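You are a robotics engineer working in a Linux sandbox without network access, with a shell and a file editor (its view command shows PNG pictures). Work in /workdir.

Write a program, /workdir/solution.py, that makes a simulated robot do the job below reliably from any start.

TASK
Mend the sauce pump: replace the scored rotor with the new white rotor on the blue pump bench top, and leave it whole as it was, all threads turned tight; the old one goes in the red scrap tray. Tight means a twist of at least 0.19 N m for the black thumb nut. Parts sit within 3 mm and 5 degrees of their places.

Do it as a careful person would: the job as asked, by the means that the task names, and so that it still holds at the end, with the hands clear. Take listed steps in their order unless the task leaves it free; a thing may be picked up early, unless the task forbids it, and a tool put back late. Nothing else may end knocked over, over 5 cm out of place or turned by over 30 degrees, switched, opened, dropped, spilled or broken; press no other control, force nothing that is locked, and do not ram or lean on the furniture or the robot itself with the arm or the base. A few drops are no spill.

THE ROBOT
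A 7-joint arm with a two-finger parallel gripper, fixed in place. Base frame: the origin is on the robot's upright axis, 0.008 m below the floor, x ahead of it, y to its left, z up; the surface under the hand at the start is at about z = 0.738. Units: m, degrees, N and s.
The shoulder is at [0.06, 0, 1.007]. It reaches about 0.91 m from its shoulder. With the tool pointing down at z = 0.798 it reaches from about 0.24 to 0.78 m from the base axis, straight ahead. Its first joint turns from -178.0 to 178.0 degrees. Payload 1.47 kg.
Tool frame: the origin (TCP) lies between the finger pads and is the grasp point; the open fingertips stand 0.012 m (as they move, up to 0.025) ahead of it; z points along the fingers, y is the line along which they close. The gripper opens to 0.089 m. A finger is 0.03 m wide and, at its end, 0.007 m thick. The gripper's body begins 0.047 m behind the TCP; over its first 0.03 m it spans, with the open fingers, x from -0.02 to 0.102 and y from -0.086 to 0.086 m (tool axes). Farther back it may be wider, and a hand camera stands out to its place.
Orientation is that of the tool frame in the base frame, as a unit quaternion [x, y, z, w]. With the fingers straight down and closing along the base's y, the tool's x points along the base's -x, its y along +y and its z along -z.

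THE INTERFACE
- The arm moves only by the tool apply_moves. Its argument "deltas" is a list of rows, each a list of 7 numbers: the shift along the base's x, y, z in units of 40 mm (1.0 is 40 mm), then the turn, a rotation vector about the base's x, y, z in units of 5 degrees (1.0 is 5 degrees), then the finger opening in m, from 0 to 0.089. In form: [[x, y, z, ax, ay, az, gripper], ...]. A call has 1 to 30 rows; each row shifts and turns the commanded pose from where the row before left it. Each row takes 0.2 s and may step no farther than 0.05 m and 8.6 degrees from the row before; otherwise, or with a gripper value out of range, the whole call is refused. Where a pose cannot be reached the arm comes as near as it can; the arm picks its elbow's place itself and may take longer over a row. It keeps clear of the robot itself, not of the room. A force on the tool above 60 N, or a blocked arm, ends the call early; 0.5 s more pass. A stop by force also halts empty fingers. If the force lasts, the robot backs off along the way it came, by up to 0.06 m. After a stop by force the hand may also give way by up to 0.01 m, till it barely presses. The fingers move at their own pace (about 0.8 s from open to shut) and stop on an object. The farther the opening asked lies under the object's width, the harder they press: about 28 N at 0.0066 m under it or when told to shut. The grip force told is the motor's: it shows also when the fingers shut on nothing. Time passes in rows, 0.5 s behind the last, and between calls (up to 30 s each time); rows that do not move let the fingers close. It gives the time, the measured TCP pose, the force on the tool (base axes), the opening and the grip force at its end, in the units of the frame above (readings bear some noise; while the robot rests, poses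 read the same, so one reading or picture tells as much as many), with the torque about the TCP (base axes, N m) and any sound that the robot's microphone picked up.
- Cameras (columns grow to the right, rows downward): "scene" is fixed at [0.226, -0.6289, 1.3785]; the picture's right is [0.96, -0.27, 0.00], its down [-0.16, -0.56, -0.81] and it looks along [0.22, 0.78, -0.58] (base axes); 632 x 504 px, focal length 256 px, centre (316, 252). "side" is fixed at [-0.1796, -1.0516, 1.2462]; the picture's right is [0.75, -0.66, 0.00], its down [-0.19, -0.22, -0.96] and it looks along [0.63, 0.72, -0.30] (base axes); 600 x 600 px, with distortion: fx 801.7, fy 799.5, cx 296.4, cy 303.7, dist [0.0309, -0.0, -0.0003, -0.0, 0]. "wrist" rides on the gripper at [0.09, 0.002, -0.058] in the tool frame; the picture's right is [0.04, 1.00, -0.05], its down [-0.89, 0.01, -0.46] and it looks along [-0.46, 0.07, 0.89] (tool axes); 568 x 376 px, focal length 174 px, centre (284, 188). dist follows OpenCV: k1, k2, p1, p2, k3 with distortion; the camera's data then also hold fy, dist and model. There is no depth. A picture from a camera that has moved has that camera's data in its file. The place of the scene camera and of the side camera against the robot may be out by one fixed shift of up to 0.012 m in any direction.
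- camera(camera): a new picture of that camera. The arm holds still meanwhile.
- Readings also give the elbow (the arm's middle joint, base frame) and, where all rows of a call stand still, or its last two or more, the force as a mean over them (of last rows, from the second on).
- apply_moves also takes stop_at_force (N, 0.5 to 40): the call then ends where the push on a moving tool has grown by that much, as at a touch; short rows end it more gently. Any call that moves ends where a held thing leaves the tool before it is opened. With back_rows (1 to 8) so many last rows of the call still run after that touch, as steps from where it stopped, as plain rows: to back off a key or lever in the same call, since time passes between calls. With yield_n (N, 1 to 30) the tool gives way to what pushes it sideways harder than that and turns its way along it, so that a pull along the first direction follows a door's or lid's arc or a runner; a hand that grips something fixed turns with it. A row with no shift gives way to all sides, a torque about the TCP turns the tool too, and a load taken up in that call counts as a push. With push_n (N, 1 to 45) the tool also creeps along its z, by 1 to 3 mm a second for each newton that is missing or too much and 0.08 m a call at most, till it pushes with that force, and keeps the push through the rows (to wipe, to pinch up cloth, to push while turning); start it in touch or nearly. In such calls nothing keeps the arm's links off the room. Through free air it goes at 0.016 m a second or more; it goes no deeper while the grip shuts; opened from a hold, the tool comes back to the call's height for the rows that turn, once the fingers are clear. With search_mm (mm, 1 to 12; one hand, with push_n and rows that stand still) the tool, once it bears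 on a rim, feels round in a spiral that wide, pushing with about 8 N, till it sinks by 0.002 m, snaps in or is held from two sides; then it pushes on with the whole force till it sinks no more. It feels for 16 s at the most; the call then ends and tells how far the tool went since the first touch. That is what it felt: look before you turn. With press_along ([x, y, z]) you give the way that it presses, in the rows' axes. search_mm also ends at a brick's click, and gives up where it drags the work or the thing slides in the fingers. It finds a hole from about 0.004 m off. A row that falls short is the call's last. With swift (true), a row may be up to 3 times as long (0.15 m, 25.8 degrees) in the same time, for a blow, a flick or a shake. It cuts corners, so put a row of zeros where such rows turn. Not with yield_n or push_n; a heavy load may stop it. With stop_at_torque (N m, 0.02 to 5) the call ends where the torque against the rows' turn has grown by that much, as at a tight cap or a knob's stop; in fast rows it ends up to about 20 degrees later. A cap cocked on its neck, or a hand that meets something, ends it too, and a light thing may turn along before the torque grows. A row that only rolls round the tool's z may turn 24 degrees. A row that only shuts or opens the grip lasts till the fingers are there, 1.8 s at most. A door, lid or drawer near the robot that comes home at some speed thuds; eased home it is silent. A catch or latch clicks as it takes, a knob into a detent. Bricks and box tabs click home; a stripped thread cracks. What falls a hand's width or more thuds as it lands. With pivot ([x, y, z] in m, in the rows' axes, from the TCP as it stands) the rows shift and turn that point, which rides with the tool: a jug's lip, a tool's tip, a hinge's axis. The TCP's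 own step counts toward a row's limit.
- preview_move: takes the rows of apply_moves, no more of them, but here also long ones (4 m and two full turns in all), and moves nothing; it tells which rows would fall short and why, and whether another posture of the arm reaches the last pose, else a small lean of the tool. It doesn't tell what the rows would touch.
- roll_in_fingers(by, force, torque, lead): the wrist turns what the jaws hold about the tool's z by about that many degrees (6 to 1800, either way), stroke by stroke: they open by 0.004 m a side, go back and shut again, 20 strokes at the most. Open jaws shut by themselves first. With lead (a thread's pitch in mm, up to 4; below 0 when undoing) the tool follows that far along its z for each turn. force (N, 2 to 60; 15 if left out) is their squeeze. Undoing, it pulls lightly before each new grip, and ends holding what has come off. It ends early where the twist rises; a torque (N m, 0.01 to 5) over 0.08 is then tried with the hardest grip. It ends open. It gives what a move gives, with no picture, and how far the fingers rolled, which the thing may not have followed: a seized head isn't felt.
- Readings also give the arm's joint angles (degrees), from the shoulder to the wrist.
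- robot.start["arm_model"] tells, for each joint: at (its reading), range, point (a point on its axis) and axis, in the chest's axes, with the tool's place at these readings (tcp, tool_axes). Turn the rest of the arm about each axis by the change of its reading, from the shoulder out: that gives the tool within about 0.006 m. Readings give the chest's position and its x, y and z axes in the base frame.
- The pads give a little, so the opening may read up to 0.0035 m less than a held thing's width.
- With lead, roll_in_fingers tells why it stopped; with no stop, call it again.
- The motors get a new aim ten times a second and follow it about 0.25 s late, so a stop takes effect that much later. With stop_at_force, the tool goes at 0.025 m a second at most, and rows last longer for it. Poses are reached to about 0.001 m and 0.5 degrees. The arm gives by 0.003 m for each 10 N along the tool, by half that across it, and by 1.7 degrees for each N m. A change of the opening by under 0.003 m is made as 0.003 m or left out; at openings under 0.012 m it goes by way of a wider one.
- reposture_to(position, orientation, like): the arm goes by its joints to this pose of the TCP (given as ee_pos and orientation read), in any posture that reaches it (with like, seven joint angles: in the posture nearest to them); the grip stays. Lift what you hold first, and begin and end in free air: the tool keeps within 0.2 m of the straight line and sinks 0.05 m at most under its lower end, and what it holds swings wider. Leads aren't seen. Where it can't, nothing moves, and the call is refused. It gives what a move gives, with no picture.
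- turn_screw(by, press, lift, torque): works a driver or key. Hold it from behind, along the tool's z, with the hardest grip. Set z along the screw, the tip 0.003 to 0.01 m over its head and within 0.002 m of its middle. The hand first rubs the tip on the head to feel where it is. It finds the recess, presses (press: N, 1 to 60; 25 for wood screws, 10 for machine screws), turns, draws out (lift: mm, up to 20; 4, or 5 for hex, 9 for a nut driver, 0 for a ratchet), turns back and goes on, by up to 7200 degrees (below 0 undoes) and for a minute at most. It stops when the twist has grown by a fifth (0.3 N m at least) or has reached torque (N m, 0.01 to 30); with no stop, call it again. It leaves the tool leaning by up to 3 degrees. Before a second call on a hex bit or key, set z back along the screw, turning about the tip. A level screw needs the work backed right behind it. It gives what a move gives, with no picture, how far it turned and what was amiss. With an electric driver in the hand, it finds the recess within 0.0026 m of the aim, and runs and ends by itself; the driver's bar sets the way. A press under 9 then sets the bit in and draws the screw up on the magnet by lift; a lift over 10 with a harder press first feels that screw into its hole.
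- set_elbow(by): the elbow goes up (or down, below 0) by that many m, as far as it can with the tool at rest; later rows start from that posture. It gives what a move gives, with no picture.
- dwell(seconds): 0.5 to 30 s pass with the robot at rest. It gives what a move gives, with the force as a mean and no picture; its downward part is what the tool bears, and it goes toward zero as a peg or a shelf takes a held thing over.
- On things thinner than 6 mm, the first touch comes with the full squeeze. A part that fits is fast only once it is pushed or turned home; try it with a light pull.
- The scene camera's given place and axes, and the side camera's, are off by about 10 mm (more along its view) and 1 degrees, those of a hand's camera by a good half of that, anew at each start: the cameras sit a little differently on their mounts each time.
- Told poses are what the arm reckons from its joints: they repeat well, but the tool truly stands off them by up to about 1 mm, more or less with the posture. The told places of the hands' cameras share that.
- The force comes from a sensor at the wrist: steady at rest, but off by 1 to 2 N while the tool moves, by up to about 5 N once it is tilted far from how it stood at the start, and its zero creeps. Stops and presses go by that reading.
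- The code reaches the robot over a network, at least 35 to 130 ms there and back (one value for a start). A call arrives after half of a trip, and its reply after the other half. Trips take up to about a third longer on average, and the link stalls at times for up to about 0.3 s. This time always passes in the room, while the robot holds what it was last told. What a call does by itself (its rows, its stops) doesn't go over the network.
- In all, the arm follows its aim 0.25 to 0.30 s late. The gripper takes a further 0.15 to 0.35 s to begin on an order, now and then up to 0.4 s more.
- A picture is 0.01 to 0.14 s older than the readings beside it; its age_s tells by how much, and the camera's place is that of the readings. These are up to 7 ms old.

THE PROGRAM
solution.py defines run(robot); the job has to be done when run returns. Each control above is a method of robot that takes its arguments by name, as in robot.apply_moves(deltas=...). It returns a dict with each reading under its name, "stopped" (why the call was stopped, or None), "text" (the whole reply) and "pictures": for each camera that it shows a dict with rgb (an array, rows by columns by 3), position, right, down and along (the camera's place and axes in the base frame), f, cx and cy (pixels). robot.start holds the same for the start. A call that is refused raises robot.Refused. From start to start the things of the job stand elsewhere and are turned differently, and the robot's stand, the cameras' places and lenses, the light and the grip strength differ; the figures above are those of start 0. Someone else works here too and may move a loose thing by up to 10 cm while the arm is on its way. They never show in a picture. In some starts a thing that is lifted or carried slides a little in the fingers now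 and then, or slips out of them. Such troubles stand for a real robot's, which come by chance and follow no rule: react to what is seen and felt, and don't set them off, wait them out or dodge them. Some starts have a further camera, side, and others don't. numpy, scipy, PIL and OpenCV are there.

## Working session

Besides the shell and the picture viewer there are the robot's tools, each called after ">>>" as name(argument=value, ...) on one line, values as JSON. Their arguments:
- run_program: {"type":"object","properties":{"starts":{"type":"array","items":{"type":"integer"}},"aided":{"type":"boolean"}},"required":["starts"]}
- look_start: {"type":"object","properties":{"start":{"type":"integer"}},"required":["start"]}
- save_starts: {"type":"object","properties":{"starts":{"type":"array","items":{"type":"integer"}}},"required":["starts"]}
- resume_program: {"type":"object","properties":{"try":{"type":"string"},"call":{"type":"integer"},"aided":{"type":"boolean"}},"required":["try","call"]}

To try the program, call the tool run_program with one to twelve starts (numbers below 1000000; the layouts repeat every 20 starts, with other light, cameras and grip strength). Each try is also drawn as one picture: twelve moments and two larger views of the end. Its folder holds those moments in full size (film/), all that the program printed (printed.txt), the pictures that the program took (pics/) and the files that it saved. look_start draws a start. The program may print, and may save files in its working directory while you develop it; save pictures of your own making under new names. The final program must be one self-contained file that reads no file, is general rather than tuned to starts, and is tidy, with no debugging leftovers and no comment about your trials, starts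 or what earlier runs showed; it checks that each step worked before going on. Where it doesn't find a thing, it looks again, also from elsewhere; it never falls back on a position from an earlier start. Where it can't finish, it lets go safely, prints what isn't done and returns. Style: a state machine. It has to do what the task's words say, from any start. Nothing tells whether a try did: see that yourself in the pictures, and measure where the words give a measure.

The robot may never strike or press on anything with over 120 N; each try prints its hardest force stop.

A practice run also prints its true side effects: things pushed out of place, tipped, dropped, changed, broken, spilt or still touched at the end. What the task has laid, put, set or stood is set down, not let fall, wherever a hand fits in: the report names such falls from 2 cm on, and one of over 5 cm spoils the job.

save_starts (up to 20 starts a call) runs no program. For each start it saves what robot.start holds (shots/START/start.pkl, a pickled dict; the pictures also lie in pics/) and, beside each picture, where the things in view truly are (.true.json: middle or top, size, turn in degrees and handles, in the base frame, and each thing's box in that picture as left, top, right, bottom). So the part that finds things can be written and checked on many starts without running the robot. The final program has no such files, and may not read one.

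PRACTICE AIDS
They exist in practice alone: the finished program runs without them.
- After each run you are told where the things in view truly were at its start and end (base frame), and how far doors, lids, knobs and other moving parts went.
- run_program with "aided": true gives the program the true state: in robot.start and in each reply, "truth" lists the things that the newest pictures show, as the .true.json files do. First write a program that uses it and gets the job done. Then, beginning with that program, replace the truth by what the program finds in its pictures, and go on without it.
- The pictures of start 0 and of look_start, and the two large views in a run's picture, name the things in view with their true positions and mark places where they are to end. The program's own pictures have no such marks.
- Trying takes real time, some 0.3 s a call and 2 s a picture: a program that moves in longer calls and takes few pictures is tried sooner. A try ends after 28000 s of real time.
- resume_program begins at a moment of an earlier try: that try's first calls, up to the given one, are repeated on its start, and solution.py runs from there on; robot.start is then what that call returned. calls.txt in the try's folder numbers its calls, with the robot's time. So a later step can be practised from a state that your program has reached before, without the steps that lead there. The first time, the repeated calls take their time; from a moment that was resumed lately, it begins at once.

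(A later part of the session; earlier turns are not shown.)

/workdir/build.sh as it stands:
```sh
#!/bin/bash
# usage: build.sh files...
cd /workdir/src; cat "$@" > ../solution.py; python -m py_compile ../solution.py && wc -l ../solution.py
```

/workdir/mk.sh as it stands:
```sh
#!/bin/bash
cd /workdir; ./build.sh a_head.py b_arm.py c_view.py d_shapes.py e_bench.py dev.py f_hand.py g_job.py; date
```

>>> run_program(starts=[97,98,99,100,101,102,103,104,105,106,107,108], aided=true)

```text
start 97: the program ran to its end; ended at 866 s after 451 calls; force stops 0; side effects: none; picture: runs/024_start97/film.png
truly, at the start (base frame, m): white rotor middle [0.726, 0.135, 0.751], turned -141.0 degrees; pump cover middle [0.522, 0.449, 0.842], turned -50.0 degrees; black thumb nut middle [0.468, 0.514, 0.846], turned -50.0 degrees; black thumb nut middle [0.576, 0.384, 0.847], turned 117.0 degrees; scrap tray top [0.597, 0.267, 0.74], turned 68.0 degrees; red scrap tray middle [0.597, 0.267, 0.751], turned 68.0 degrees
truly, at the end (base frame, m): white rotor middle [0.536, 0.432, 0.817], turned -50.0 degrees; pump cover middle [0.522, 0.449, 0.842], turned -51.0 degrees; black thumb nut middle [0.468, 0.514, 0.846], turned -72.0 degrees; black thumb nut middle [0.576, 0.384, 0.846], turned 98.0 degrees; scored rotor middle [0.606, 0.263, 0.755], turned -112.0 degrees; scrap tray top [0.597, 0.267, 0.74], turned 68.0 degrees; red scrap tray middle [0.597, 0.267, 0.751], turned 68.0 degrees
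DROP thumb nut [  78. -156.  168.]
Could not take the thumb nuts off: the thumb nut slipped out of the fingers.
The pump is mended.

start 98: the program ran to its end; ended at 1098 s after 585 calls; force stops 0; side effects: none; picture: runs/024_start98/film.png
truly, at the start (base frame, m): white rotor middle [0.688, 0.168, 0.745], turned 72.0 degrees; pump cover middle [0.509, 0.468, 0.836], turned -43.0 degrees; black thumb nut middle [0.448, 0.526, 0.84], turned 76.0 degrees; black thumb nut middle [0.57, 0.411, 0.841], turned -119.0 degrees; scrap tray top [0.7, 0.346, 0.734], turned -132.0 degrees
truly, at the end (base frame, m): white rotor middle [0.526, 0.453, 0.811], turned -43.0 degrees; pump cover middle [0.509, 0.469, 0.836], turned -44.0 degrees; black thumb nut middle [0.448, 0.526, 0.84], turned -128.0 degrees; black thumb nut middle [0.57, 0.411, 0.84], turned 164.0 degrees; scored rotor middle [0.68, 0.339, 0.749], turned 48.0 degrees; scrap tray top [0.7, 0.346, 0.734], turned -132.0 degrees; red scrap tray middle [0.7, 0.346, 0.745], turned -132.0 degrees; leaflet middle [0.689, 0.729, 0.862], turned -48.0 degrees
DROP thumb nut [-177.  -16.   68.]
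Could not take the thumb nuts off: the thumb nut slipped out of the fingers.
DROP red cap [  44. -150.   67.]
Could not pull the red caps off: the red cap slipped out of the fingers.
Could not start the thumb nuts on their studs: the fingers do not get round the thumb nut.
The pump is mended.

start 99: the program ran to its end; ended at 1003 s after 528 calls; force stops 0; side effects: none; picture: runs/024_start99/film.png
truly, at the start (base frame, m): white rotor middle [0.558, 0.092, 0.752], turned -147.0 degrees; pump cover middle [0.493, 0.297, 0.843], turned -49.0 degrees; black thumb nut middle [0.438, 0.361, 0.847], turned -49.0 degrees; black thumb nut middle [0.547, 0.234, 0.847], turned -49.0 degrees; scrap tray top [0.7, 0.129, 0.741], turned -116.0 degrees
truly, at the end (base frame, m): white rotor middle [0.507, 0.28, 0.818], turned 131.0 degrees; pump cover middle [0.493, 0.297, 0.843], turned -49.0 degrees; black thumb nut middle [0.438, 0.361, 0.847], turned -64.0 degrees; black thumb nut middle [0.547, 0.234, 0.847], turned -71.0 degrees; scored rotor middle [0.7, 0.13, 0.756], turned 64.0 degrees; scrap tray top [0.7, 0.129, 0.741], turned -116.0 degrees; red scrap tray middle [0.7, 0.129, 0.752], turned -116.0 degrees; leaflet middle [0.783, 0.458, 0.869], turned -49.0 degrees
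DROP cover [-246. -118.   73.]
Could not take the cover off: the cover slipped out of the fingers.
DROP scored rotor [ 23.   0. 168.]
Could not put the scored rotor in the scrap tray: the scored rotor slipped out of the fingers.
Could not press the red caps on: the red cap slipped out of the fingers.
The pump is mended.

start 100: the program ran to its end; ended at 851 s after 389 calls; force stops 0; side effects: pump nut left on the floor; picture: runs/024_start100/film.png
truly, at the start (base frame, m): white rotor middle [0.569, -0.164, 0.753], turned 20.0 degrees; pump cover middle [0.691, -0.149, 0.845], turned -93.0 degrees; black thumb nut middle [0.696, -0.065, 0.849], turned 20.0 degrees; black thumb nut middle [0.687, -0.233, 0.849], turned 127.0 degrees; scrap tray top [0.564, -0.389, 0.742], turned 124.0 degrees
truly, at the end (base frame, m): white rotor middle [0.569, -0.164, 0.753], turned 20.0 degrees; pump cover middle [0.691, -0.149, 0.845], turned -93.0 degrees; black thumb nut middle [0.822, -0.05, 0.023], turned 113.0 degrees; black thumb nut middle [0.687, -0.233, 0.849], turned 127.0 degrees; scrap tray top [0.564, -0.389, 0.742], turned 124.0 degrees
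DROP thumb nut [-180.   -9.   84.]
Could not take the thumb nuts off: the thumb nut slipped out of the fingers.
Could not get over a failed step: the thumb nut is nowhere to be seen.
Could not get over a failed step: the thumb nut is nowhere to be seen.
Could not get over a failed step: the thumb nut is nowhere to be seen.
Could not get over a failed step: the thumb nut is nowhere to be seen.
Could not get over a failed step: the thumb nut is nowhere to be seen.
Not done: take the thumb nuts off; take the cover off; tell which rotor is scored; pull the red caps off; put the scored rotor in the scrap tray; fit the new rotor; press the red caps on; put the cover back; start the thumb nuts on their studs; turn the thumb nuts tight; check the finished job.

start 101: the program ran to its end; ended at 1075 s after 570 calls; force stops 0; side effects: none; picture: runs/024_start101/film.png
truly, at the start (base frame, m): white rotor middle [0.564, 0.101, 0.752], turned -119.0 degrees; pump cover middle [0.404, 0.383, 0.844], turned -41.0 degrees; black thumb nut middle [0.341, 0.439, 0.847], turned -41.0 degrees; black thumb nut middle [0.467, 0.327, 0.848], turned 117.0 degrees; scrap tray top [0.4, 0.208, 0.741], turned -12.0 degrees; red scrap tray middle [0.4, 0.208, 0.752], turned -12.0 degrees; leaflet middle [0.657, 0.524, 0.87], turned -50.0 degrees
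truly, at the end (base frame, m): white rotor middle [0.421, 0.368, 0.818], turned 138.0 degrees; pump cover middle [0.404, 0.384, 0.844], turned -41.0 degrees; black thumb nut middle [0.341, 0.439, 0.847], turned -61.0 degrees; black thumb nut middle [0.467, 0.327, 0.847], turned -131.0 degrees; scored rotor middle [0.4, 0.208, 0.756], turned -12.0 degrees; scrap tray top [0.4, 0.208, 0.741], turned -12.0 degrees; red scrap tray middle [0.4, 0.208, 0.752], turned -12.0 degrees
DROP thumb nut [131.  15. 168.]
Could not take the thumb nuts off: the thumb nut slipped out of the fingers.
The pump is mended.

start 102: the program ran to its end; ended at 1309 s after 631 calls; force stops 0; side effects: none; picture: runs/024_start102/film.png
truly, at the start (base frame, m): white rotor middle [0.537, 0.145, 0.739], turned 57.0 degrees; pump cover middle [0.586, 0.349, 0.83], turned -49.0 degrees; black thumb nut middle [0.531, 0.412, 0.834], turned -49.0 degrees; black thumb nut middle [0.641, 0.285, 0.834], turned -49.0 degrees; scrap tray top [0.69, 0.145, 0.728], turned 111.0 degrees; red scrap tray middle [0.69, 0.145, 0.739], turned 111.0 degrees
truly, at the end (base frame, m): white rotor middle [0.537, 0.145, 0.739], turned 57.0 degrees; pump cover middle [0.586, 0.349, 0.83], turned -49.0 degrees; black thumb nut middle [0.575, 0.405, 0.834], turned -151.0 degrees; black thumb nut middle [0.641, 0.285, 0.834], turned -49.0 degrees; scrap tray top [0.69, 0.145, 0.728], turned 111.0 degrees; leaflet middle [0.742, 0.572, 0.856], turned -59.0 degrees; red scrap tray middle [0.69, 0.145, 0.739], turned 111.0 degrees
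DROP thumb nut [-84.  -1. 168.]
Could not take the thumb nuts off: the thumb nut slipped out of the fingers.
Could not get over a failed step: the thumb nut could not be got back.
Could not get over a failed step: the thumb nut could not be got back.
Could not get over a failed step: the thumb nut could not be got back.
Could not get over a failed step: the thumb nut could not be got back.
Could not get over a failed step: the thumb nut could not be got back.
Not done: take the thumb nuts off; take the cover off; tell which rotor is scored; pull the red caps off; put the scored rotor in the scrap tray; fit the new rotor; press the red caps on; put the cover back; start the thumb nuts on their studs; turn the thumb nuts tight; check the finished job.

start 103: the program ran to its end; ended at 951 s after 506 calls; force stops 0; side effects: none; picture: runs/024_start103/film.png
truly, at the start (base frame, m): white rotor middle [0.059, -0.726, 0.746], turned 52.0 degrees; pump cover middle [0.379, -0.499, 0.837], turned -129.0 degrees; black thumb nut middle [0.431, -0.433, 0.841], turned -129.0 degrees; black thumb nut middle [0.326, -0.564, 0.843], turned -152.0 degrees; scrap tray top [0.25, -0.62, 0.735], turned -30.0 degrees
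truly, at the end (base frame, m): white rotor middle [0.365, -0.517, 0.812], turned 51.0 degrees; pump cover middle [0.378, -0.498, 0.837], turned -129.0 degrees; black thumb nut middle [0.431, -0.433, 0.841], turned -158.0 degrees; black thumb nut middle [0.326, -0.564, 0.841], turned 69.0 degrees; scored rotor middle [0.233, -0.611, 0.75], turned -30.0 degrees; scrap tray top [0.25, -0.62, 0.735], turned -30.0 degrees; red scrap tray middle [0.25, -0.62, 0.746], turned -30.0 degrees; leaflet middle [0.624, -0.628, 0.863], turned -112.0 degrees
DROP scored rotor [113. -20. 169.]
Could not put the scored rotor in the scrap tray: the scored rotor slipped out of the fingers.
The pump is mended.

start 104: the program ran to its end; ended at 793 s after 430 calls; force stops 0; side effects: none; picture: runs/024_start104/film.png
truly, at the start (base frame, m): white rotor middle [0.335, 0.571, 0.741], turned 101.0 degrees; pump cover middle [0.153, 0.636, 0.833], turned -5.0 degrees; black thumb nut middle [0.07, 0.643, 0.836], turned -5.0 degrees; black thumb nut middle [0.237, 0.629, 0.839], turned -24.0 degrees; scrap tray top [0.493, 0.528, 0.73], turned 3.0 degrees
truly, at the end (base frame, m): white rotor middle [0.176, 0.634, 0.807], turned -5.0 degrees; pump cover middle [0.153, 0.637, 0.833], turned -5.0 degrees; black thumb nut middle [0.07, 0.643, 0.836], turned -20.0 degrees; black thumb nut middle [0.237, 0.629, 0.836], turned 10.0 degrees; scored rotor middle [0.493, 0.528, 0.745], turned 3.0 degrees; scrap tray top [0.493, 0.528, 0.73], turned 3.0 degrees; red scrap tray middle [0.493, 0.528, 0.741], turned 3.0 degrees; red peg middle [0.775, 0.432, 0.735], turned 16.0 degrees
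The pump is mended.

start 105: the program ran to its end; ended at 822 s after 443 calls; force stops 0; side effects: none; picture: runs/024_start105/film.png
truly, at the start (base frame, m): white rotor middle [0.093, -0.75, 0.74], turned 119.0 degrees; pump cover middle [0.378, -0.553, 0.831], turned -138.0 degrees; black thumb nut middle [0.44, -0.498, 0.837], turned 111.0 degrees; black thumb nut middle [0.315, -0.609, 0.835], turned -138.0 degrees; scrap tray top [0.151, -0.625, 0.729], turned 35.0 degrees
truly, at the end (base frame, m): white rotor middle [0.36, -0.569, 0.806], turned 42.0 degrees; pump cover middle [0.378, -0.554, 0.831], turned -138.0 degrees; black thumb nut middle [0.44, -0.498, 0.835], turned -28.0 degrees; black thumb nut middle [0.315, -0.609, 0.835], turned -161.0 degrees; scored rotor middle [0.151, -0.624, 0.744], turned -145.0 degrees; scrap tray top [0.151, -0.625, 0.729], turned 35.0 degrees; red scrap tray middle [0.151, -0.625, 0.74], turned 35.0 degrees; leaflet middle [0.453, -0.751, 0.857], turned -140.0 degrees
The pump is mended.

start 106: the program ran to its end; ended at 944 s after 512 calls; force stops 0; side effects: none; picture: runs/024_start106/film.png
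truly, at the start (base frame, m): white rotor middle [0.482, -0.002, 0.754], turned 141.0 degrees; pump cover middle [0.65, 0.061, 0.846], turned -89.0 degrees; black thumb nut middle [0.648, 0.145, 0.849], turned -89.0 degrees; black thumb nut middle [0.652, -0.023, 0.849], turned -89.0 degrees; scrap tray top [0.627, -0.162, 0.743], turned 137.0 degrees; red scrap tray middle [0.627, -0.162, 0.754], turned 137.0 degrees
truly, at the end (base frame, m): white rotor middle [0.651, 0.038, 0.82], turned -89.0 degrees; pump cover middle [0.651, 0.061, 0.846], turned -89.0 degrees; black thumb nut middle [0.648, 0.145, 0.849], turned 126.0 degrees; black thumb nut middle [0.652, -0.023, 0.849], turned 8.0 degrees; scored rotor middle [0.627, -0.162, 0.758], turned 137.0 degrees; scrap tray top [0.627, -0.162, 0.743], turned 137.0 degrees; red scrap tray middle [0.627, -0.162, 0.754], turned 137.0 degrees; leaflet middle [0.898, 0.027, 0.872], turned -87.0 degrees
DROP thumb nut [-183.  -86.   67.]
Could not take the thumb nuts off: the thumb nut slipped out of the fingers.
DROP thumb nut [-234.  -97.   36.]
The pump is mended.

start 107: the program ran to its end; ended at 874 s after 474 calls; force stops 0; side effects: none; picture: runs/024_start107/film.png
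truly, at the start (base frame, m): white rotor middle [0.644, 0.121, 0.746], turned 99.0 degrees; pump cover middle [0.508, 0.386, 0.837], turned -39.0 degrees; black thumb nut middle [0.443, 0.44, 0.843], turned 162.0 degrees; black thumb nut middle [0.573, 0.333, 0.841], turned -39.0 degrees; scrap tray top [0.523, 0.199, 0.735], turned 180.0 degrees; red scrap tray middle [0.523, 0.199, 0.746], turned 180.0 degrees
truly, at the end (base frame, m): white rotor middle [0.526, 0.372, 0.812], turned -39.0 degrees; pump cover middle [0.508, 0.387, 0.837], turned -39.0 degrees; black thumb nut middle [0.443, 0.44, 0.841], turned 19.0 degrees; black thumb nut middle [0.573, 0.333, 0.841], turned 119.0 degrees; scored rotor middle [0.522, 0.198, 0.75], turned -1.0 degrees; scrap tray top [0.523, 0.199, 0.735], turned 180.0 degrees; red scrap tray middle [0.523, 0.199, 0.746], turned 180.0 degrees
DROP thumb nut [-84.   0. 136.]
DROP cover [  0.  -0. 168.]
Could not take the cover off: the cover slipped out of the fingers.
The pump is mended.

start 108: the program ran to its end; ended at 1050 s after 546 calls; force stops 0; side effects: none; picture: runs/024_start108/film.png
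truly, at the start (base frame, m): white rotor middle [0.561, -0.435, 0.743], turned 73.0 degrees; pump cover middle [0.56, 0.006, 0.835], turned -89.0 degrees; black thumb nut middle [0.558, 0.09, 0.838], turned -89.0 degrees; black thumb nut middle [0.562, -0.078, 0.838], turned -89.0 degrees; scrap tray top [0.459, -0.208, 0.732], turned -27.0 degrees
truly, at the end (base frame, m): white rotor middle [0.56, -0.016, 0.809], turned 92.0 degrees; pump cover middle [0.561, 0.006, 0.835], turned -89.0 degrees; black thumb nut middle [0.558, 0.09, 0.838], turned -99.0 degrees; black thumb nut middle [0.562, -0.078, 0.838], turned 75.0 degrees; scored rotor middle [0.46, -0.207, 0.747], turned -27.0 degrees; scrap tray top [0.459, -0.208, 0.732], turned -27.0 degrees; red scrap tray middle [0.459, -0.208, 0.743], turned -27.0 degrees
DROP thumb nut [-179.    4.  168.]
Could not take the thumb nuts off: the thumb nut slipped out of the fingers.
Could not put the cover back: the cover slipped out of the fingers.
The pump is mended.
```

```bash
cd /workdir/src && ls -la && wc -l *.py && cat mk.sh build.sh && cat a_head.py b_arm.py
```

```text
total 112
drwxr-xr-x  2 agent agent  4096 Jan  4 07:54 .
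drwxr-xr-x 12 agent agent  4096 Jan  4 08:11 ..
-rw-r--r--  1 agent agent  2168 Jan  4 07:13 a_head.py
-rw-r--r--  1 agent agent  6705 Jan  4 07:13 b_arm.py
-rw-r--r--  1 agent agent  3775 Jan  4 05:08 c_view.py
-rw-r--r--  1 agent agent 17556 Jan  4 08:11 d_shapes.py
-rw-r--r--  1 agent agent  2389 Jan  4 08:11 dev.py
-rw-r--r--  1 agent agent  5473 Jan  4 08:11 e_bench.py
-rw-r--r--  1 agent agent 21396 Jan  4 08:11 f_hand.py
-rw-r--r--  1 agent agent 20451 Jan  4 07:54 g_job.py
-rw-r--r--  1 agent agent  3396 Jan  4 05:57 x_drop.py
-rw-r--r--  1 agent agent  1757 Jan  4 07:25 x_flip.py
-rw-r--r--  1 agent agent  1521 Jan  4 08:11 x_rand.py
   73 a_head.py
  151 b_arm.py
   79 c_view.py
  357 d_shapes.py
   40 dev.py
  103 e_bench.py
  413 f_hand.py
  455 g_job.py
   68 x_drop.py
   36 x_flip.py
   29 x_rand.py
 1804 totalcat: mk.sh: No such file or directory
cat: build.sh: No such file or directory
```

```bash
cd /workdir/src && cat f_hand.py
```

```text
# ---------------------------------------------------------------- looking, picking up and setting down

BENCH_GUESS = 0.735
CARRY = 0.168  # height of the TCP over the bench at which a held part clears the pump
PLAY = 0.012  # on the bench, the fingers open this much wider than in the pump
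PITCHES = (0, -12, -24, 20, 40)  # of the hand as it takes a part, the best first
TIPPING = 60  # the greatest pitch at which the arm stays clear of the bench


class Hand:
    """The gripper and its camera, with what they know about the bench."""

    def __init__(self, robot):
        self.robot, self.arm = robot, Arm(robot, self.check_hold)
        self.mount = np.zeros(6)
        self.bench, self.map, self.tray = BENCH_GUESS, None, None
        self.parts = []
        self.held, self.hold = None, None  # the part in the fingers, and its pose in the tool frame

    def level(self, point, height):
        return at_height(point, self.bench + height)

    def others(self, part):
        """The loose things on the bench apart from one, as (shape, pose)."""
        things = [(other.shape, other.pose) for other in self.parts
                  if other is not part and other.pose and not (other.seated or other.astray)]
        return things + ([(TRAY, self.tray)] if self.tray else [])

    # -- moving

    def rise(self, height=CARRY):
        if self.arm.aim[2] < self.bench + height - 0.002:
            self.arm.go(self.level(self.arm.aim, height))

    def travel(self, point, yaw, height=CARRY, **options):
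        """Goes over everything to a place above a point."""
        self.rise()
        self.arm.go(self.level(point, height), yaw, **options)

    def easier(self, point, yaw):
        """Of a yaw and its opposite, the one that winds the wrist less."""
        return min((yaw, yaw + 180), key=lambda option: abs(self.arm.wrist_for(point, option)))

    def lower(self, z, force=3.0, step=0.002):
        """Goes straight down to a height, or until it touches; tells whether it touched."""
        return self.arm.shift((z - self.arm.aim[2]) * UP, step=step, stop_at_force=force)

    def feel(self, point, leeway=0.012):
        """Touches a point with the shut fingertips; tells how much higher it lies than expected."""
        arm, position = self.arm, point + fingertip(0) * UP
        arm.go(position + leeway * UP, rest=2)
        if not self.lower(position[2] - leeway, force=2.5):
            raise Trouble("the fingertips felt nothing")
        arm.shift(0.003 * UP, rest=2)
        self.lower(arm.aim[2] - 0.006, force=2.0, step=0.0006)
        return arm.position[2] - position[2]

    # -- looking

    def look(self):
        picture = self.robot.camera(camera="wrist")["pictures"]["wrist"]
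        return View(picture, self.mount, (self.arm.position, self.arm.axes, self.arm.opening))

    def look_down(self, point, height, wrist=0):
        """Looks at a point from above, with the camera at a height over the bench."""
        yaw = self.arm.yaw_for(point, wrist)
        place = point + 0.04 * heading(yaw)
        place -= max(self.arm.radius(place) - 0.66, 0) * heading(self.arm.azimuth(place))
        self.travel(place, yaw, height - 0.06, grip=None if self.held else self.arm.WIDE, rest=2)
        return self.look()

    def spot(self, view, part, centre, reach):
        """Looks for a part that stands on the bench, leaving aside its twins; updates its pose."""
        twins = [pose.top for shape, pose in self.others(part) if shape is part.shape]
        poses = [pose for pose in find(view, part.shape, self.level(centre, part.shape.height), reach)
                 if all(span(pose.top - twin) > 0.015 for twin in twins)
                 and self.map.fixed[self.map.cells(pose.top)] < 0.05]
        if not poses:
            return False
        pose = min(poses, key=lambda pose: span(pose.top - centre) - pose.match / 2)
        last = part.pose or pose
        part.pose = pose.facing(last) if part.shape.symmetry else upright(pose.top, last.yaw)
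        return True

    def locate(self, part):
        """Finds a part on the bench: where it was last, else from higher up and from other places."""
        if part.pose is not None:
            for height, reach, wrist in ((0.25, 0.13, 0), (0.34, 0.25, 70), (0.34, 0.25, -70)):
                if self.spot(self.look_down(part.pose.top, height, wrist), part, part.pose.top, reach):
                    return
        for along in (0.2, 0.4, -0.2, -0.4, 0.0):
            centre = self.map.pump.carry(np.array([along, -0.08, 0]))
            if self.spot(self.look_down(centre, 0.38), part, centre, 0.3):
                return
        part.astray = True
        raise Trouble(f"the {part.shape.name} does not stand anywhere on the bench")

    # -- holding

    def held_pose(self):
        return Pose(self.arm.position + self.arm.axes @ self.hold.top, self.arm.axes @ self.hold.axes)

    def tool_for(self, pose):
        """Position, yaw and lean of the tool at which the held part is in a pose."""
        axes = pose.axes @ self.hold.axes.T
        return pose.top - axes @ self.hold.top, *yaw_and_lean(axes)

    def check_hold(self):
        """Raises if the part that should be in the fingers is not."""
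        arm, part = self.arm, self.held
        if part is None:
            return
        left = "left the tool" in str(arm.reading["stopped"])
        if left or arm.reading["gripper_force"] < 10:
            arm.reading = {**self.robot.dwell(seconds=1.0), "stopped": arm.reading["stopped"]}
        if arm.opening < part.width - 0.012:
            part.pose, part.astray = self.held_pose(), not part.seated
            self.release(part.room)
            raise Trouble(f"the {part.shape.name} slipped out of the fingers")

    def close_on(self, part, pose):
        """Grips a part; the fingers centre it and turn it square to them."""
        arm = self.arm
        arm.jaws(0.0)
        width, pitch = arm.opening, np.degrees(np.arcsin(arm.axes[:, 0] @ pose.axes[:, 2]))
        if abs(width - part.width) > (0.005 if abs(pitch) > 3 else 0.003):
            arm.jaws(part.room)
            raise Trouble(f"the fingers closed on {width * 1000:.0f} mm instead of the {part.shape.name}")
        axes = tool_axes(0, pitched(0, pitch if abs(pitch) > 3 else 0))
        turned = turn_matrix(UP * 180 * round((pose.yaw - arm.yaw) / 180))
        self.held, self.hold = part, Pose(arm.axes.T @ (pose.top - arm.position) * [1, 0, 1], axes.T @ turned)

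    def draw_out(self):
        """Lifts the held part free of what it sits in, with no more force than that should take."""
        return not self.arm.shift(self.held.draw * UP, step=0.004, stop_at_force=self.held.pull)

    def release(self, opening):
        self.held = None
        self.arm.jaws(opening)

    def see_hold(self):
        """Measures how far the part has slid down in the fingers; gives the picture."""
        view, expected = self.look(), self.held_pose()
        seen = fit_height(view, self.held.shape, expected, (0, -0.004, -0.008))
        log("HOLD", self.held.shape.name, (self.arm.axes.T @ (seen.top - expected.top) * 1000).round(2), round(seen.match, 2))
        if seen.match > 0.4:
            self.hold.top = self.arm.axes.T @ (seen.top - self.arm.position)
        return view

    # -- setting down

    def hover(self, pose, height):
        """Holds the part at a height over a pose; gives a picture from there."""
        position, yaw, lean = self.tool_for(pose)
        self.travel(position, yaw)
        self.arm.go(position + height * UP, yaw, lean, step=0.02, rest=2)
        return self.see_hold()

    def set_down(self, pose, opening):
        """Lowers the hovering part until it stands in a pose, and lets go."""
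        part, position = self.held, self.tool_for(pose)[0]
        if not self.lower(position[2] - 0.010, step=0.003):
            raise Trouble(f"the {part.shape.name} found nothing to stand on")
        if self.arm.position[2] > position[2] + 0.012:
            self.map.block(pose.top, part.shape.radius)
            raise Trouble(f"something is in the way of the {part.shape.name}")
        part.pose = upright(at_height(self.held_pose().top, pose.top[2]), self.held_pose().yaw)
        self.release(opening)
        self.rise()

    def park(self):
        """Stands the held part on a free piece of the bench nearby."""
        arm, part = self.arm, self.held
        crowding = self.map.crowding(self.others(part))
        options = []
        for turned in self.map.pump.yaw + np.arange(0, 360, 90):
            spots = self.map.free_spots(part.shape, turned, self.others(part), arm.position)
            for cost, spot in [(cost, spot) for cost, spot in spots if 0.33 < arm.radius(spot) < 0.66][:40]:
                pose = upright(spot + part.shape.height * UP, turned)
                position, yaw, lean = self.tool_for(pose)
                cost += (crowding(position, tool_axes(yaw, lean), part.room + PLAY) / 200
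                         + abs(wrap(yaw - arm.yaw)) / 3000 + max(abs(arm.wrist_for(spot, yaw)) - 125, 0) / 100)
                if self.can_reach(position + 0.04 * UP, lean):
                    options.append((cost, pose))
        if not options:
            raise Trouble(f"there is no room on the bench for the {part.shape.name}")
        pose = min(options, key=lambda option: option[0])[1]
        self.hover(pose, 0.04)
        self.set_down(pose, part.room)

    # -- picking up

    def can_reach(self, position, lean):
        return self.arm.reaches(position, lean @ self.arm.outward(position, 1) + 0.5)

    def grasp(self, part, turned, pitch):
        """Position, yaw and lean of the tool for a way to grip a part; a lean takes no fingertip deeper."""
        pose, tip = part.pose, fingertip(part.width)
        stretch = turn_matrix(self.arm.lean_to_reach(pose.top + 0.02 * UP))
        axes = stretch @ pose.axes @ tool_axes(turned, pitched(turned, pitch))
        corner = np.abs(pose.axes[:, 2] @ axes[:, :2]) @ (0.012, part.room / 2)
        return pose.carry((part.above - tip + corner) * UP) - tip * axes[:, 2], *yaw_and_lean(axes)

    def best_way(self, part, pitches, opening, tried):
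        """The (turn, pitch) that keeps the hand clear, the wrist unwound and failed ways aside, with its crowding."""
        crowding, options = self.map.crowding(self.others(part)), []
        for turned, pitch in product(range(0, 360, part.shape.symmetry or 15), pitches):
            position, yaw, lean = self.grasp(part, turned, pitch)
            crowd = crowding(position, tool_axes(yaw, lean), opening)
            cost = (crowd + 40 * pitches.index(pitch) + (self.arm.wrist_for(position, yaw) / 100) ** 4
                    + abs(wrap(turned, 180)) / 10
                    + sum(30 + crowd for old in tried if abs(wrap(yaw - old[0])) < 40 and pitch == old[1]))
            if self.can_reach(position + (0.13 if pitch else 0.0) * UP, lean):
                options.append((cost, (turned, pitch), crowd))
        if not options:
            raise Trouble(f"the {part.shape.name} is out of reach")
        return min(options)[1:]

    def reach_round(self, part, pitches, tried, look):
        """Brings the open fingers round a part; tells whether they got there. It adds its way to those tried."""
        arm, opening = self.arm, part.room + (PLAY if len(tried) < 2 else 0)
        way, crowd = self.best_way(part, pitches, opening, tried)
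        position, yaw, lean = self.grasp(part, *way)
        log("WAY", way, crowd, lean.round())
        tried.append((yaw, way[1]))
        self.travel(position, yaw, grip=opening)
        if crowd >= 10 and position[2] < self.bench + 0.10:
            arm.go(self.level(position, 0.16), yaw, lean, rest=2)
            if self.lower(position[2] + 0.055, force=5, step=0.005):
                return False
        arm.go(position + 0.055 * UP, yaw, lean, rest=2)
        if look and not self.spot(self.look(), part, part.pose.top, 0.02):
            return False
        position, yaw, lean = self.grasp(part, *way)
        arm.go(position + 0.045 * UP, yaw, lean)
        return not arm.shift(position - arm.aim, step=0.005, rest=2, stop_at_force=5)

    def approach(self, part, pitches, look):
        """Finds a part that stands on the bench and brings the open fingers round it."""
        tried = []
        for _ in range(5):
            self.locate(part)
            if self.reach_round(part, pitches, tried, look):
                return
        part.astray = True
        raise Trouble(f"the fingers do not get round the {part.shape.name}")

    def approach_upright(self, part, look):
        """The same with the upright hand; a part that only a leaning hand gets at is first moved."""
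        for _ in range(3):
            self.approach(part, PITCHES, look)
            if span(yaw_and_lean(self.arm.aim_axes)[1]) < 0.7:
                return
            self.close_on(part, part.pose)
            self.draw_out()
            self.park()
        raise Trouble(f"the upright hand does not get at the {part.shape.name}")

    def pick_up(self, part):
        """Takes a part from the bench, having seen just where it stands between the fingers."""
        for _ in range(4):
            self.approach_upright(part, look=True)
            seen = fit(self.look(), part.shape, part.pose)
            log("PICK", part.shape.name, ((seen.top - part.pose.top) * 1000).round(2), round(seen.match, 2))
            if seen.match > 0.5 and span(seen.top - part.pose.top) < 0.002:
                self.close_on(part, seen)
                return self.rise()
        part.astray = True
        raise Trouble(f"the {part.shape.name} does not show between the fingers")

    def take_out(self, part):
        """Grips a part in the pump and lifts it off its seat."""
        arm, position = self.arm, part.pose.top + part.above * UP
        self.travel(position, self.easier(position, part.pose.yaw), grip=part.room)
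        arm.go(position + 0.022 * UP, rest=1)
        if arm.shift(position - arm.aim, step=0.005, stop_at_force=6):
            raise Trouble(f"the fingers met something on the way to the {part.shape.name}")
        self.close_on(part, part.pose)
        part.seated = False
        part.seated = not self.draw_out()
        if part.seated:
            raise Trouble(f"the {part.shape.name} does not come off")

    # -- parts that have gone astray

    def sight(self, part, centre, height, regions):
        """Looks at a place from three sides for a part in any stance; gives (shape, pose), the likeliest first."""
        views = []
        for wrist in sorted((-115, 0, 115), reverse=bool(self.arm.wrist > 0)):
            place = centre - max(self.arm.radius(centre) - 0.66, 0) * heading(self.arm.azimuth(centre))
            self.travel(place, self.arm.yaw_for(place, wrist), height, grip=self.arm.WIDE, rest=2)
            views.append(self.look())
        seen = [(shape, pose) for shape in (part.shape, LYING.get(part.shape)) if shape
                for pose in find_in_space(views, shape, regions)]
        if part.shape is COVER:  # the open pump has the cover's outline too, a little lower
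            seen += [(COVER, pose) for pose in find_cover_askew(views, part.seat)]
            seen = [(shape, pose) for shape, pose in seen
                    if span(pose.top - part.seat.top) > 0.02 or pose.top[2] > part.seat.top[2] - 0.002]
        twins = [other.pose.top for other in self.parts if other is not part and other.shape is part.shape]
        return sorted(((shape, pose) for shape, pose in seen
                       if pose.match > 0.5 and self.map.inland[self.map.cells(pose.top)] > 0
                       and all(np.linalg.norm(pose.top - twin) > 0.02 for twin in twins)),
                      key=lambda sighting: -sighting[1].match)

    def hunt(self, part):
        """Finds a part on the bench or on the pump, in any stance; gives it as it has to be gripped."""
        pump, least = self.map.pump, 0.5 if part.shape is COVER else 0.68
        centres = [pump.carry(np.array([along, -0.05, 0])) for along in (0, 0.25, 0.45, -0.25, -0.45)]
        for centre in ([part.pose.top] if part.pose else []) + centres:
            regions = [(self.level(centre, 0), 0.3)] + [(self.level(pump.top, height), 0.1) for height in (0.066, 0.1)]
            for shape, pose in self.sight(part, centre, 0.24, regions)[:1]:
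                seen = self.sight(part, pose.top, 0.19, [(pose.top - shape.height * UP, 0.03)])
                log("HUNT", shape is part.shape, pose.top.round(4), round(pose.match, 2), [(s is part.shape, round(float(p.match), 2)) for s, p in seen[:3]])
                if seen and seen[0][1].match > least:
                    shape, pose = seen[0]
                    if shape.radius < 0.03 or pose.tilt < 4:
                        pose = upright(at_height(pose.top, max(pose.top[2], self.bench + shape.height)), pose.yaw)
                    return replace(part_of(shape), pose=pose.facing(part.pose or pose))
        raise Trouble(f"the {part.shape.name} is nowhere to be seen")

    def retrieve(self, part):
        """Gets a part that has gone astray to stand on the bare bench."""
        tried = []
        for _ in range(6):
            stray = self.hunt(part)
            part.pose, standing = stray.pose, stray.shape is part.shape
            foot = stray.pose.top[2] - stray.shape.height - self.bench
            log("STRAY", standing, ((stray.pose.top - self.map.pump.top) @ self.map.pump.axes * 1000).round(), stray.pose.tilt)
            if standing and foot < 0.0025:
                return
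            if standing and part.seat and span(stray.pose.top - part.seat.top) < 0.004 and stray.pose.tilt < 1:
                part.pose = replace(part.seat, top=at_height(part.seat.top, max(part.seat.top[2], stray.pose.top[2])))
                self.take_out(part)
            else:
                pitches = (0,) if foot > 0.05 else PITCHES if standing else (-20, -10, 0)
                if not self.reach_round(stray, pitches, tried, look=False):
                    continue
                self.close_on(stray, stray.pose)
                if not self.draw_out():
                    raise Trouble(f"the {part.shape.name} is caught")
            held = self.held
            if standing:
                self.park()
            else:
                self.tip_over(1)
            part.pose = held.pose
            tried.clear()
        raise Trouble(f"the {part.shape.name} could not be got back")

    def open_spot(self, part):
        """A free place on the bench with room for the hand to lie low before and behind it."""
        arm, things = self.arm, self.others(part)
        heights = ndimage.maximum_filter(self.map.heights(things), 25)
        offsets = np.arange(-0.30, 0.11, 0.02)
        for _, spot in self.map.free_spots(ROTOR, self.map.pump.yaw, things, arm.position):
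            line = spot + np.outer(offsets, heading(arm.azimuth(spot)))
            if 0.44 < arm.radius(spot) < 0.61 and (heights[self.map.cells(line)] <= 0.022 * (offsets < -0.07)).all():
                return spot
        raise Trouble(f"there is no room to turn the {part.shape.name} over")

    def tip_over(self, quarters):
        """Turns the held part over by quarter turns: the hand leans far and lets it settle on the bench."""
        arm, part, spot = self.arm, self.held, self.open_spot(self.held)
        yaw, middle = arm.yaw_for(spot, 0), self.hold.carry(-part.shape.height / 2 * UP)

        def swing(height, *pitches):
            for lean in (pitched(yaw, pitch) for pitch in pitches):
                arm.go(spot + height * UP - tool_axes(yaw, lean) @ middle, yaw, lean, step=0.02, rest=1)

        self.travel(spot, yaw)
        arm.lift_elbow()
        for quarter in range(quarters):
            if quarter:
                middle = np.array([0, 0, fingertip(part.width) - 0.006])
                swing(part.width / 2 + 0.008, TIPPING, 40, 20, 0, -20)
                swing(part.width / 2, -20)
                self.close_on(part, upright(spot + part.width * UP, yaw))
            swing(0.045, 0, TIPPING)
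            self.lower(arm.aim[2] - 0.04)
            part.pose = upright(spot + part.shape.height * UP, yaw)
            self.release(part.room)
        arm.shift(0.05 * UP, step=0.015)
        self.rise()

    def collar_is_up(self, nut):
        """Feels whether a nut that stands on the bench has its narrow collar on top."""
        self.approach_upright(nut, look=False)
        self.arm.shift(0.012 * UP, rest=1)
        self.arm.jaws(0.0)
        width = self.arm.opening
        self.arm.jaws(nut.room)
        return 0.012 < width < nut.width - 0.004

    def turn_over(self, part):
        self.approach(part, (-17,), look=False)
        self.close_on(part, part.pose)
        part.upside_down, part.astray = False, True
        self.draw_out()
        self.tip_over(2)

    def set_right(self, part):
        """Brings a part that is astray or upside down to stand on the bench as it should."""
        for _ in range(3):
            if part.astray:
                self.retrieve(part)
                part.upside_down |= part.shape is NUT and self.collar_is_up(part)
                part.astray = False
            if not part.upside_down:
                return
            self.turn_over(part)
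        raise Trouble(f"the {part.shape.name} could not be turned over")
```

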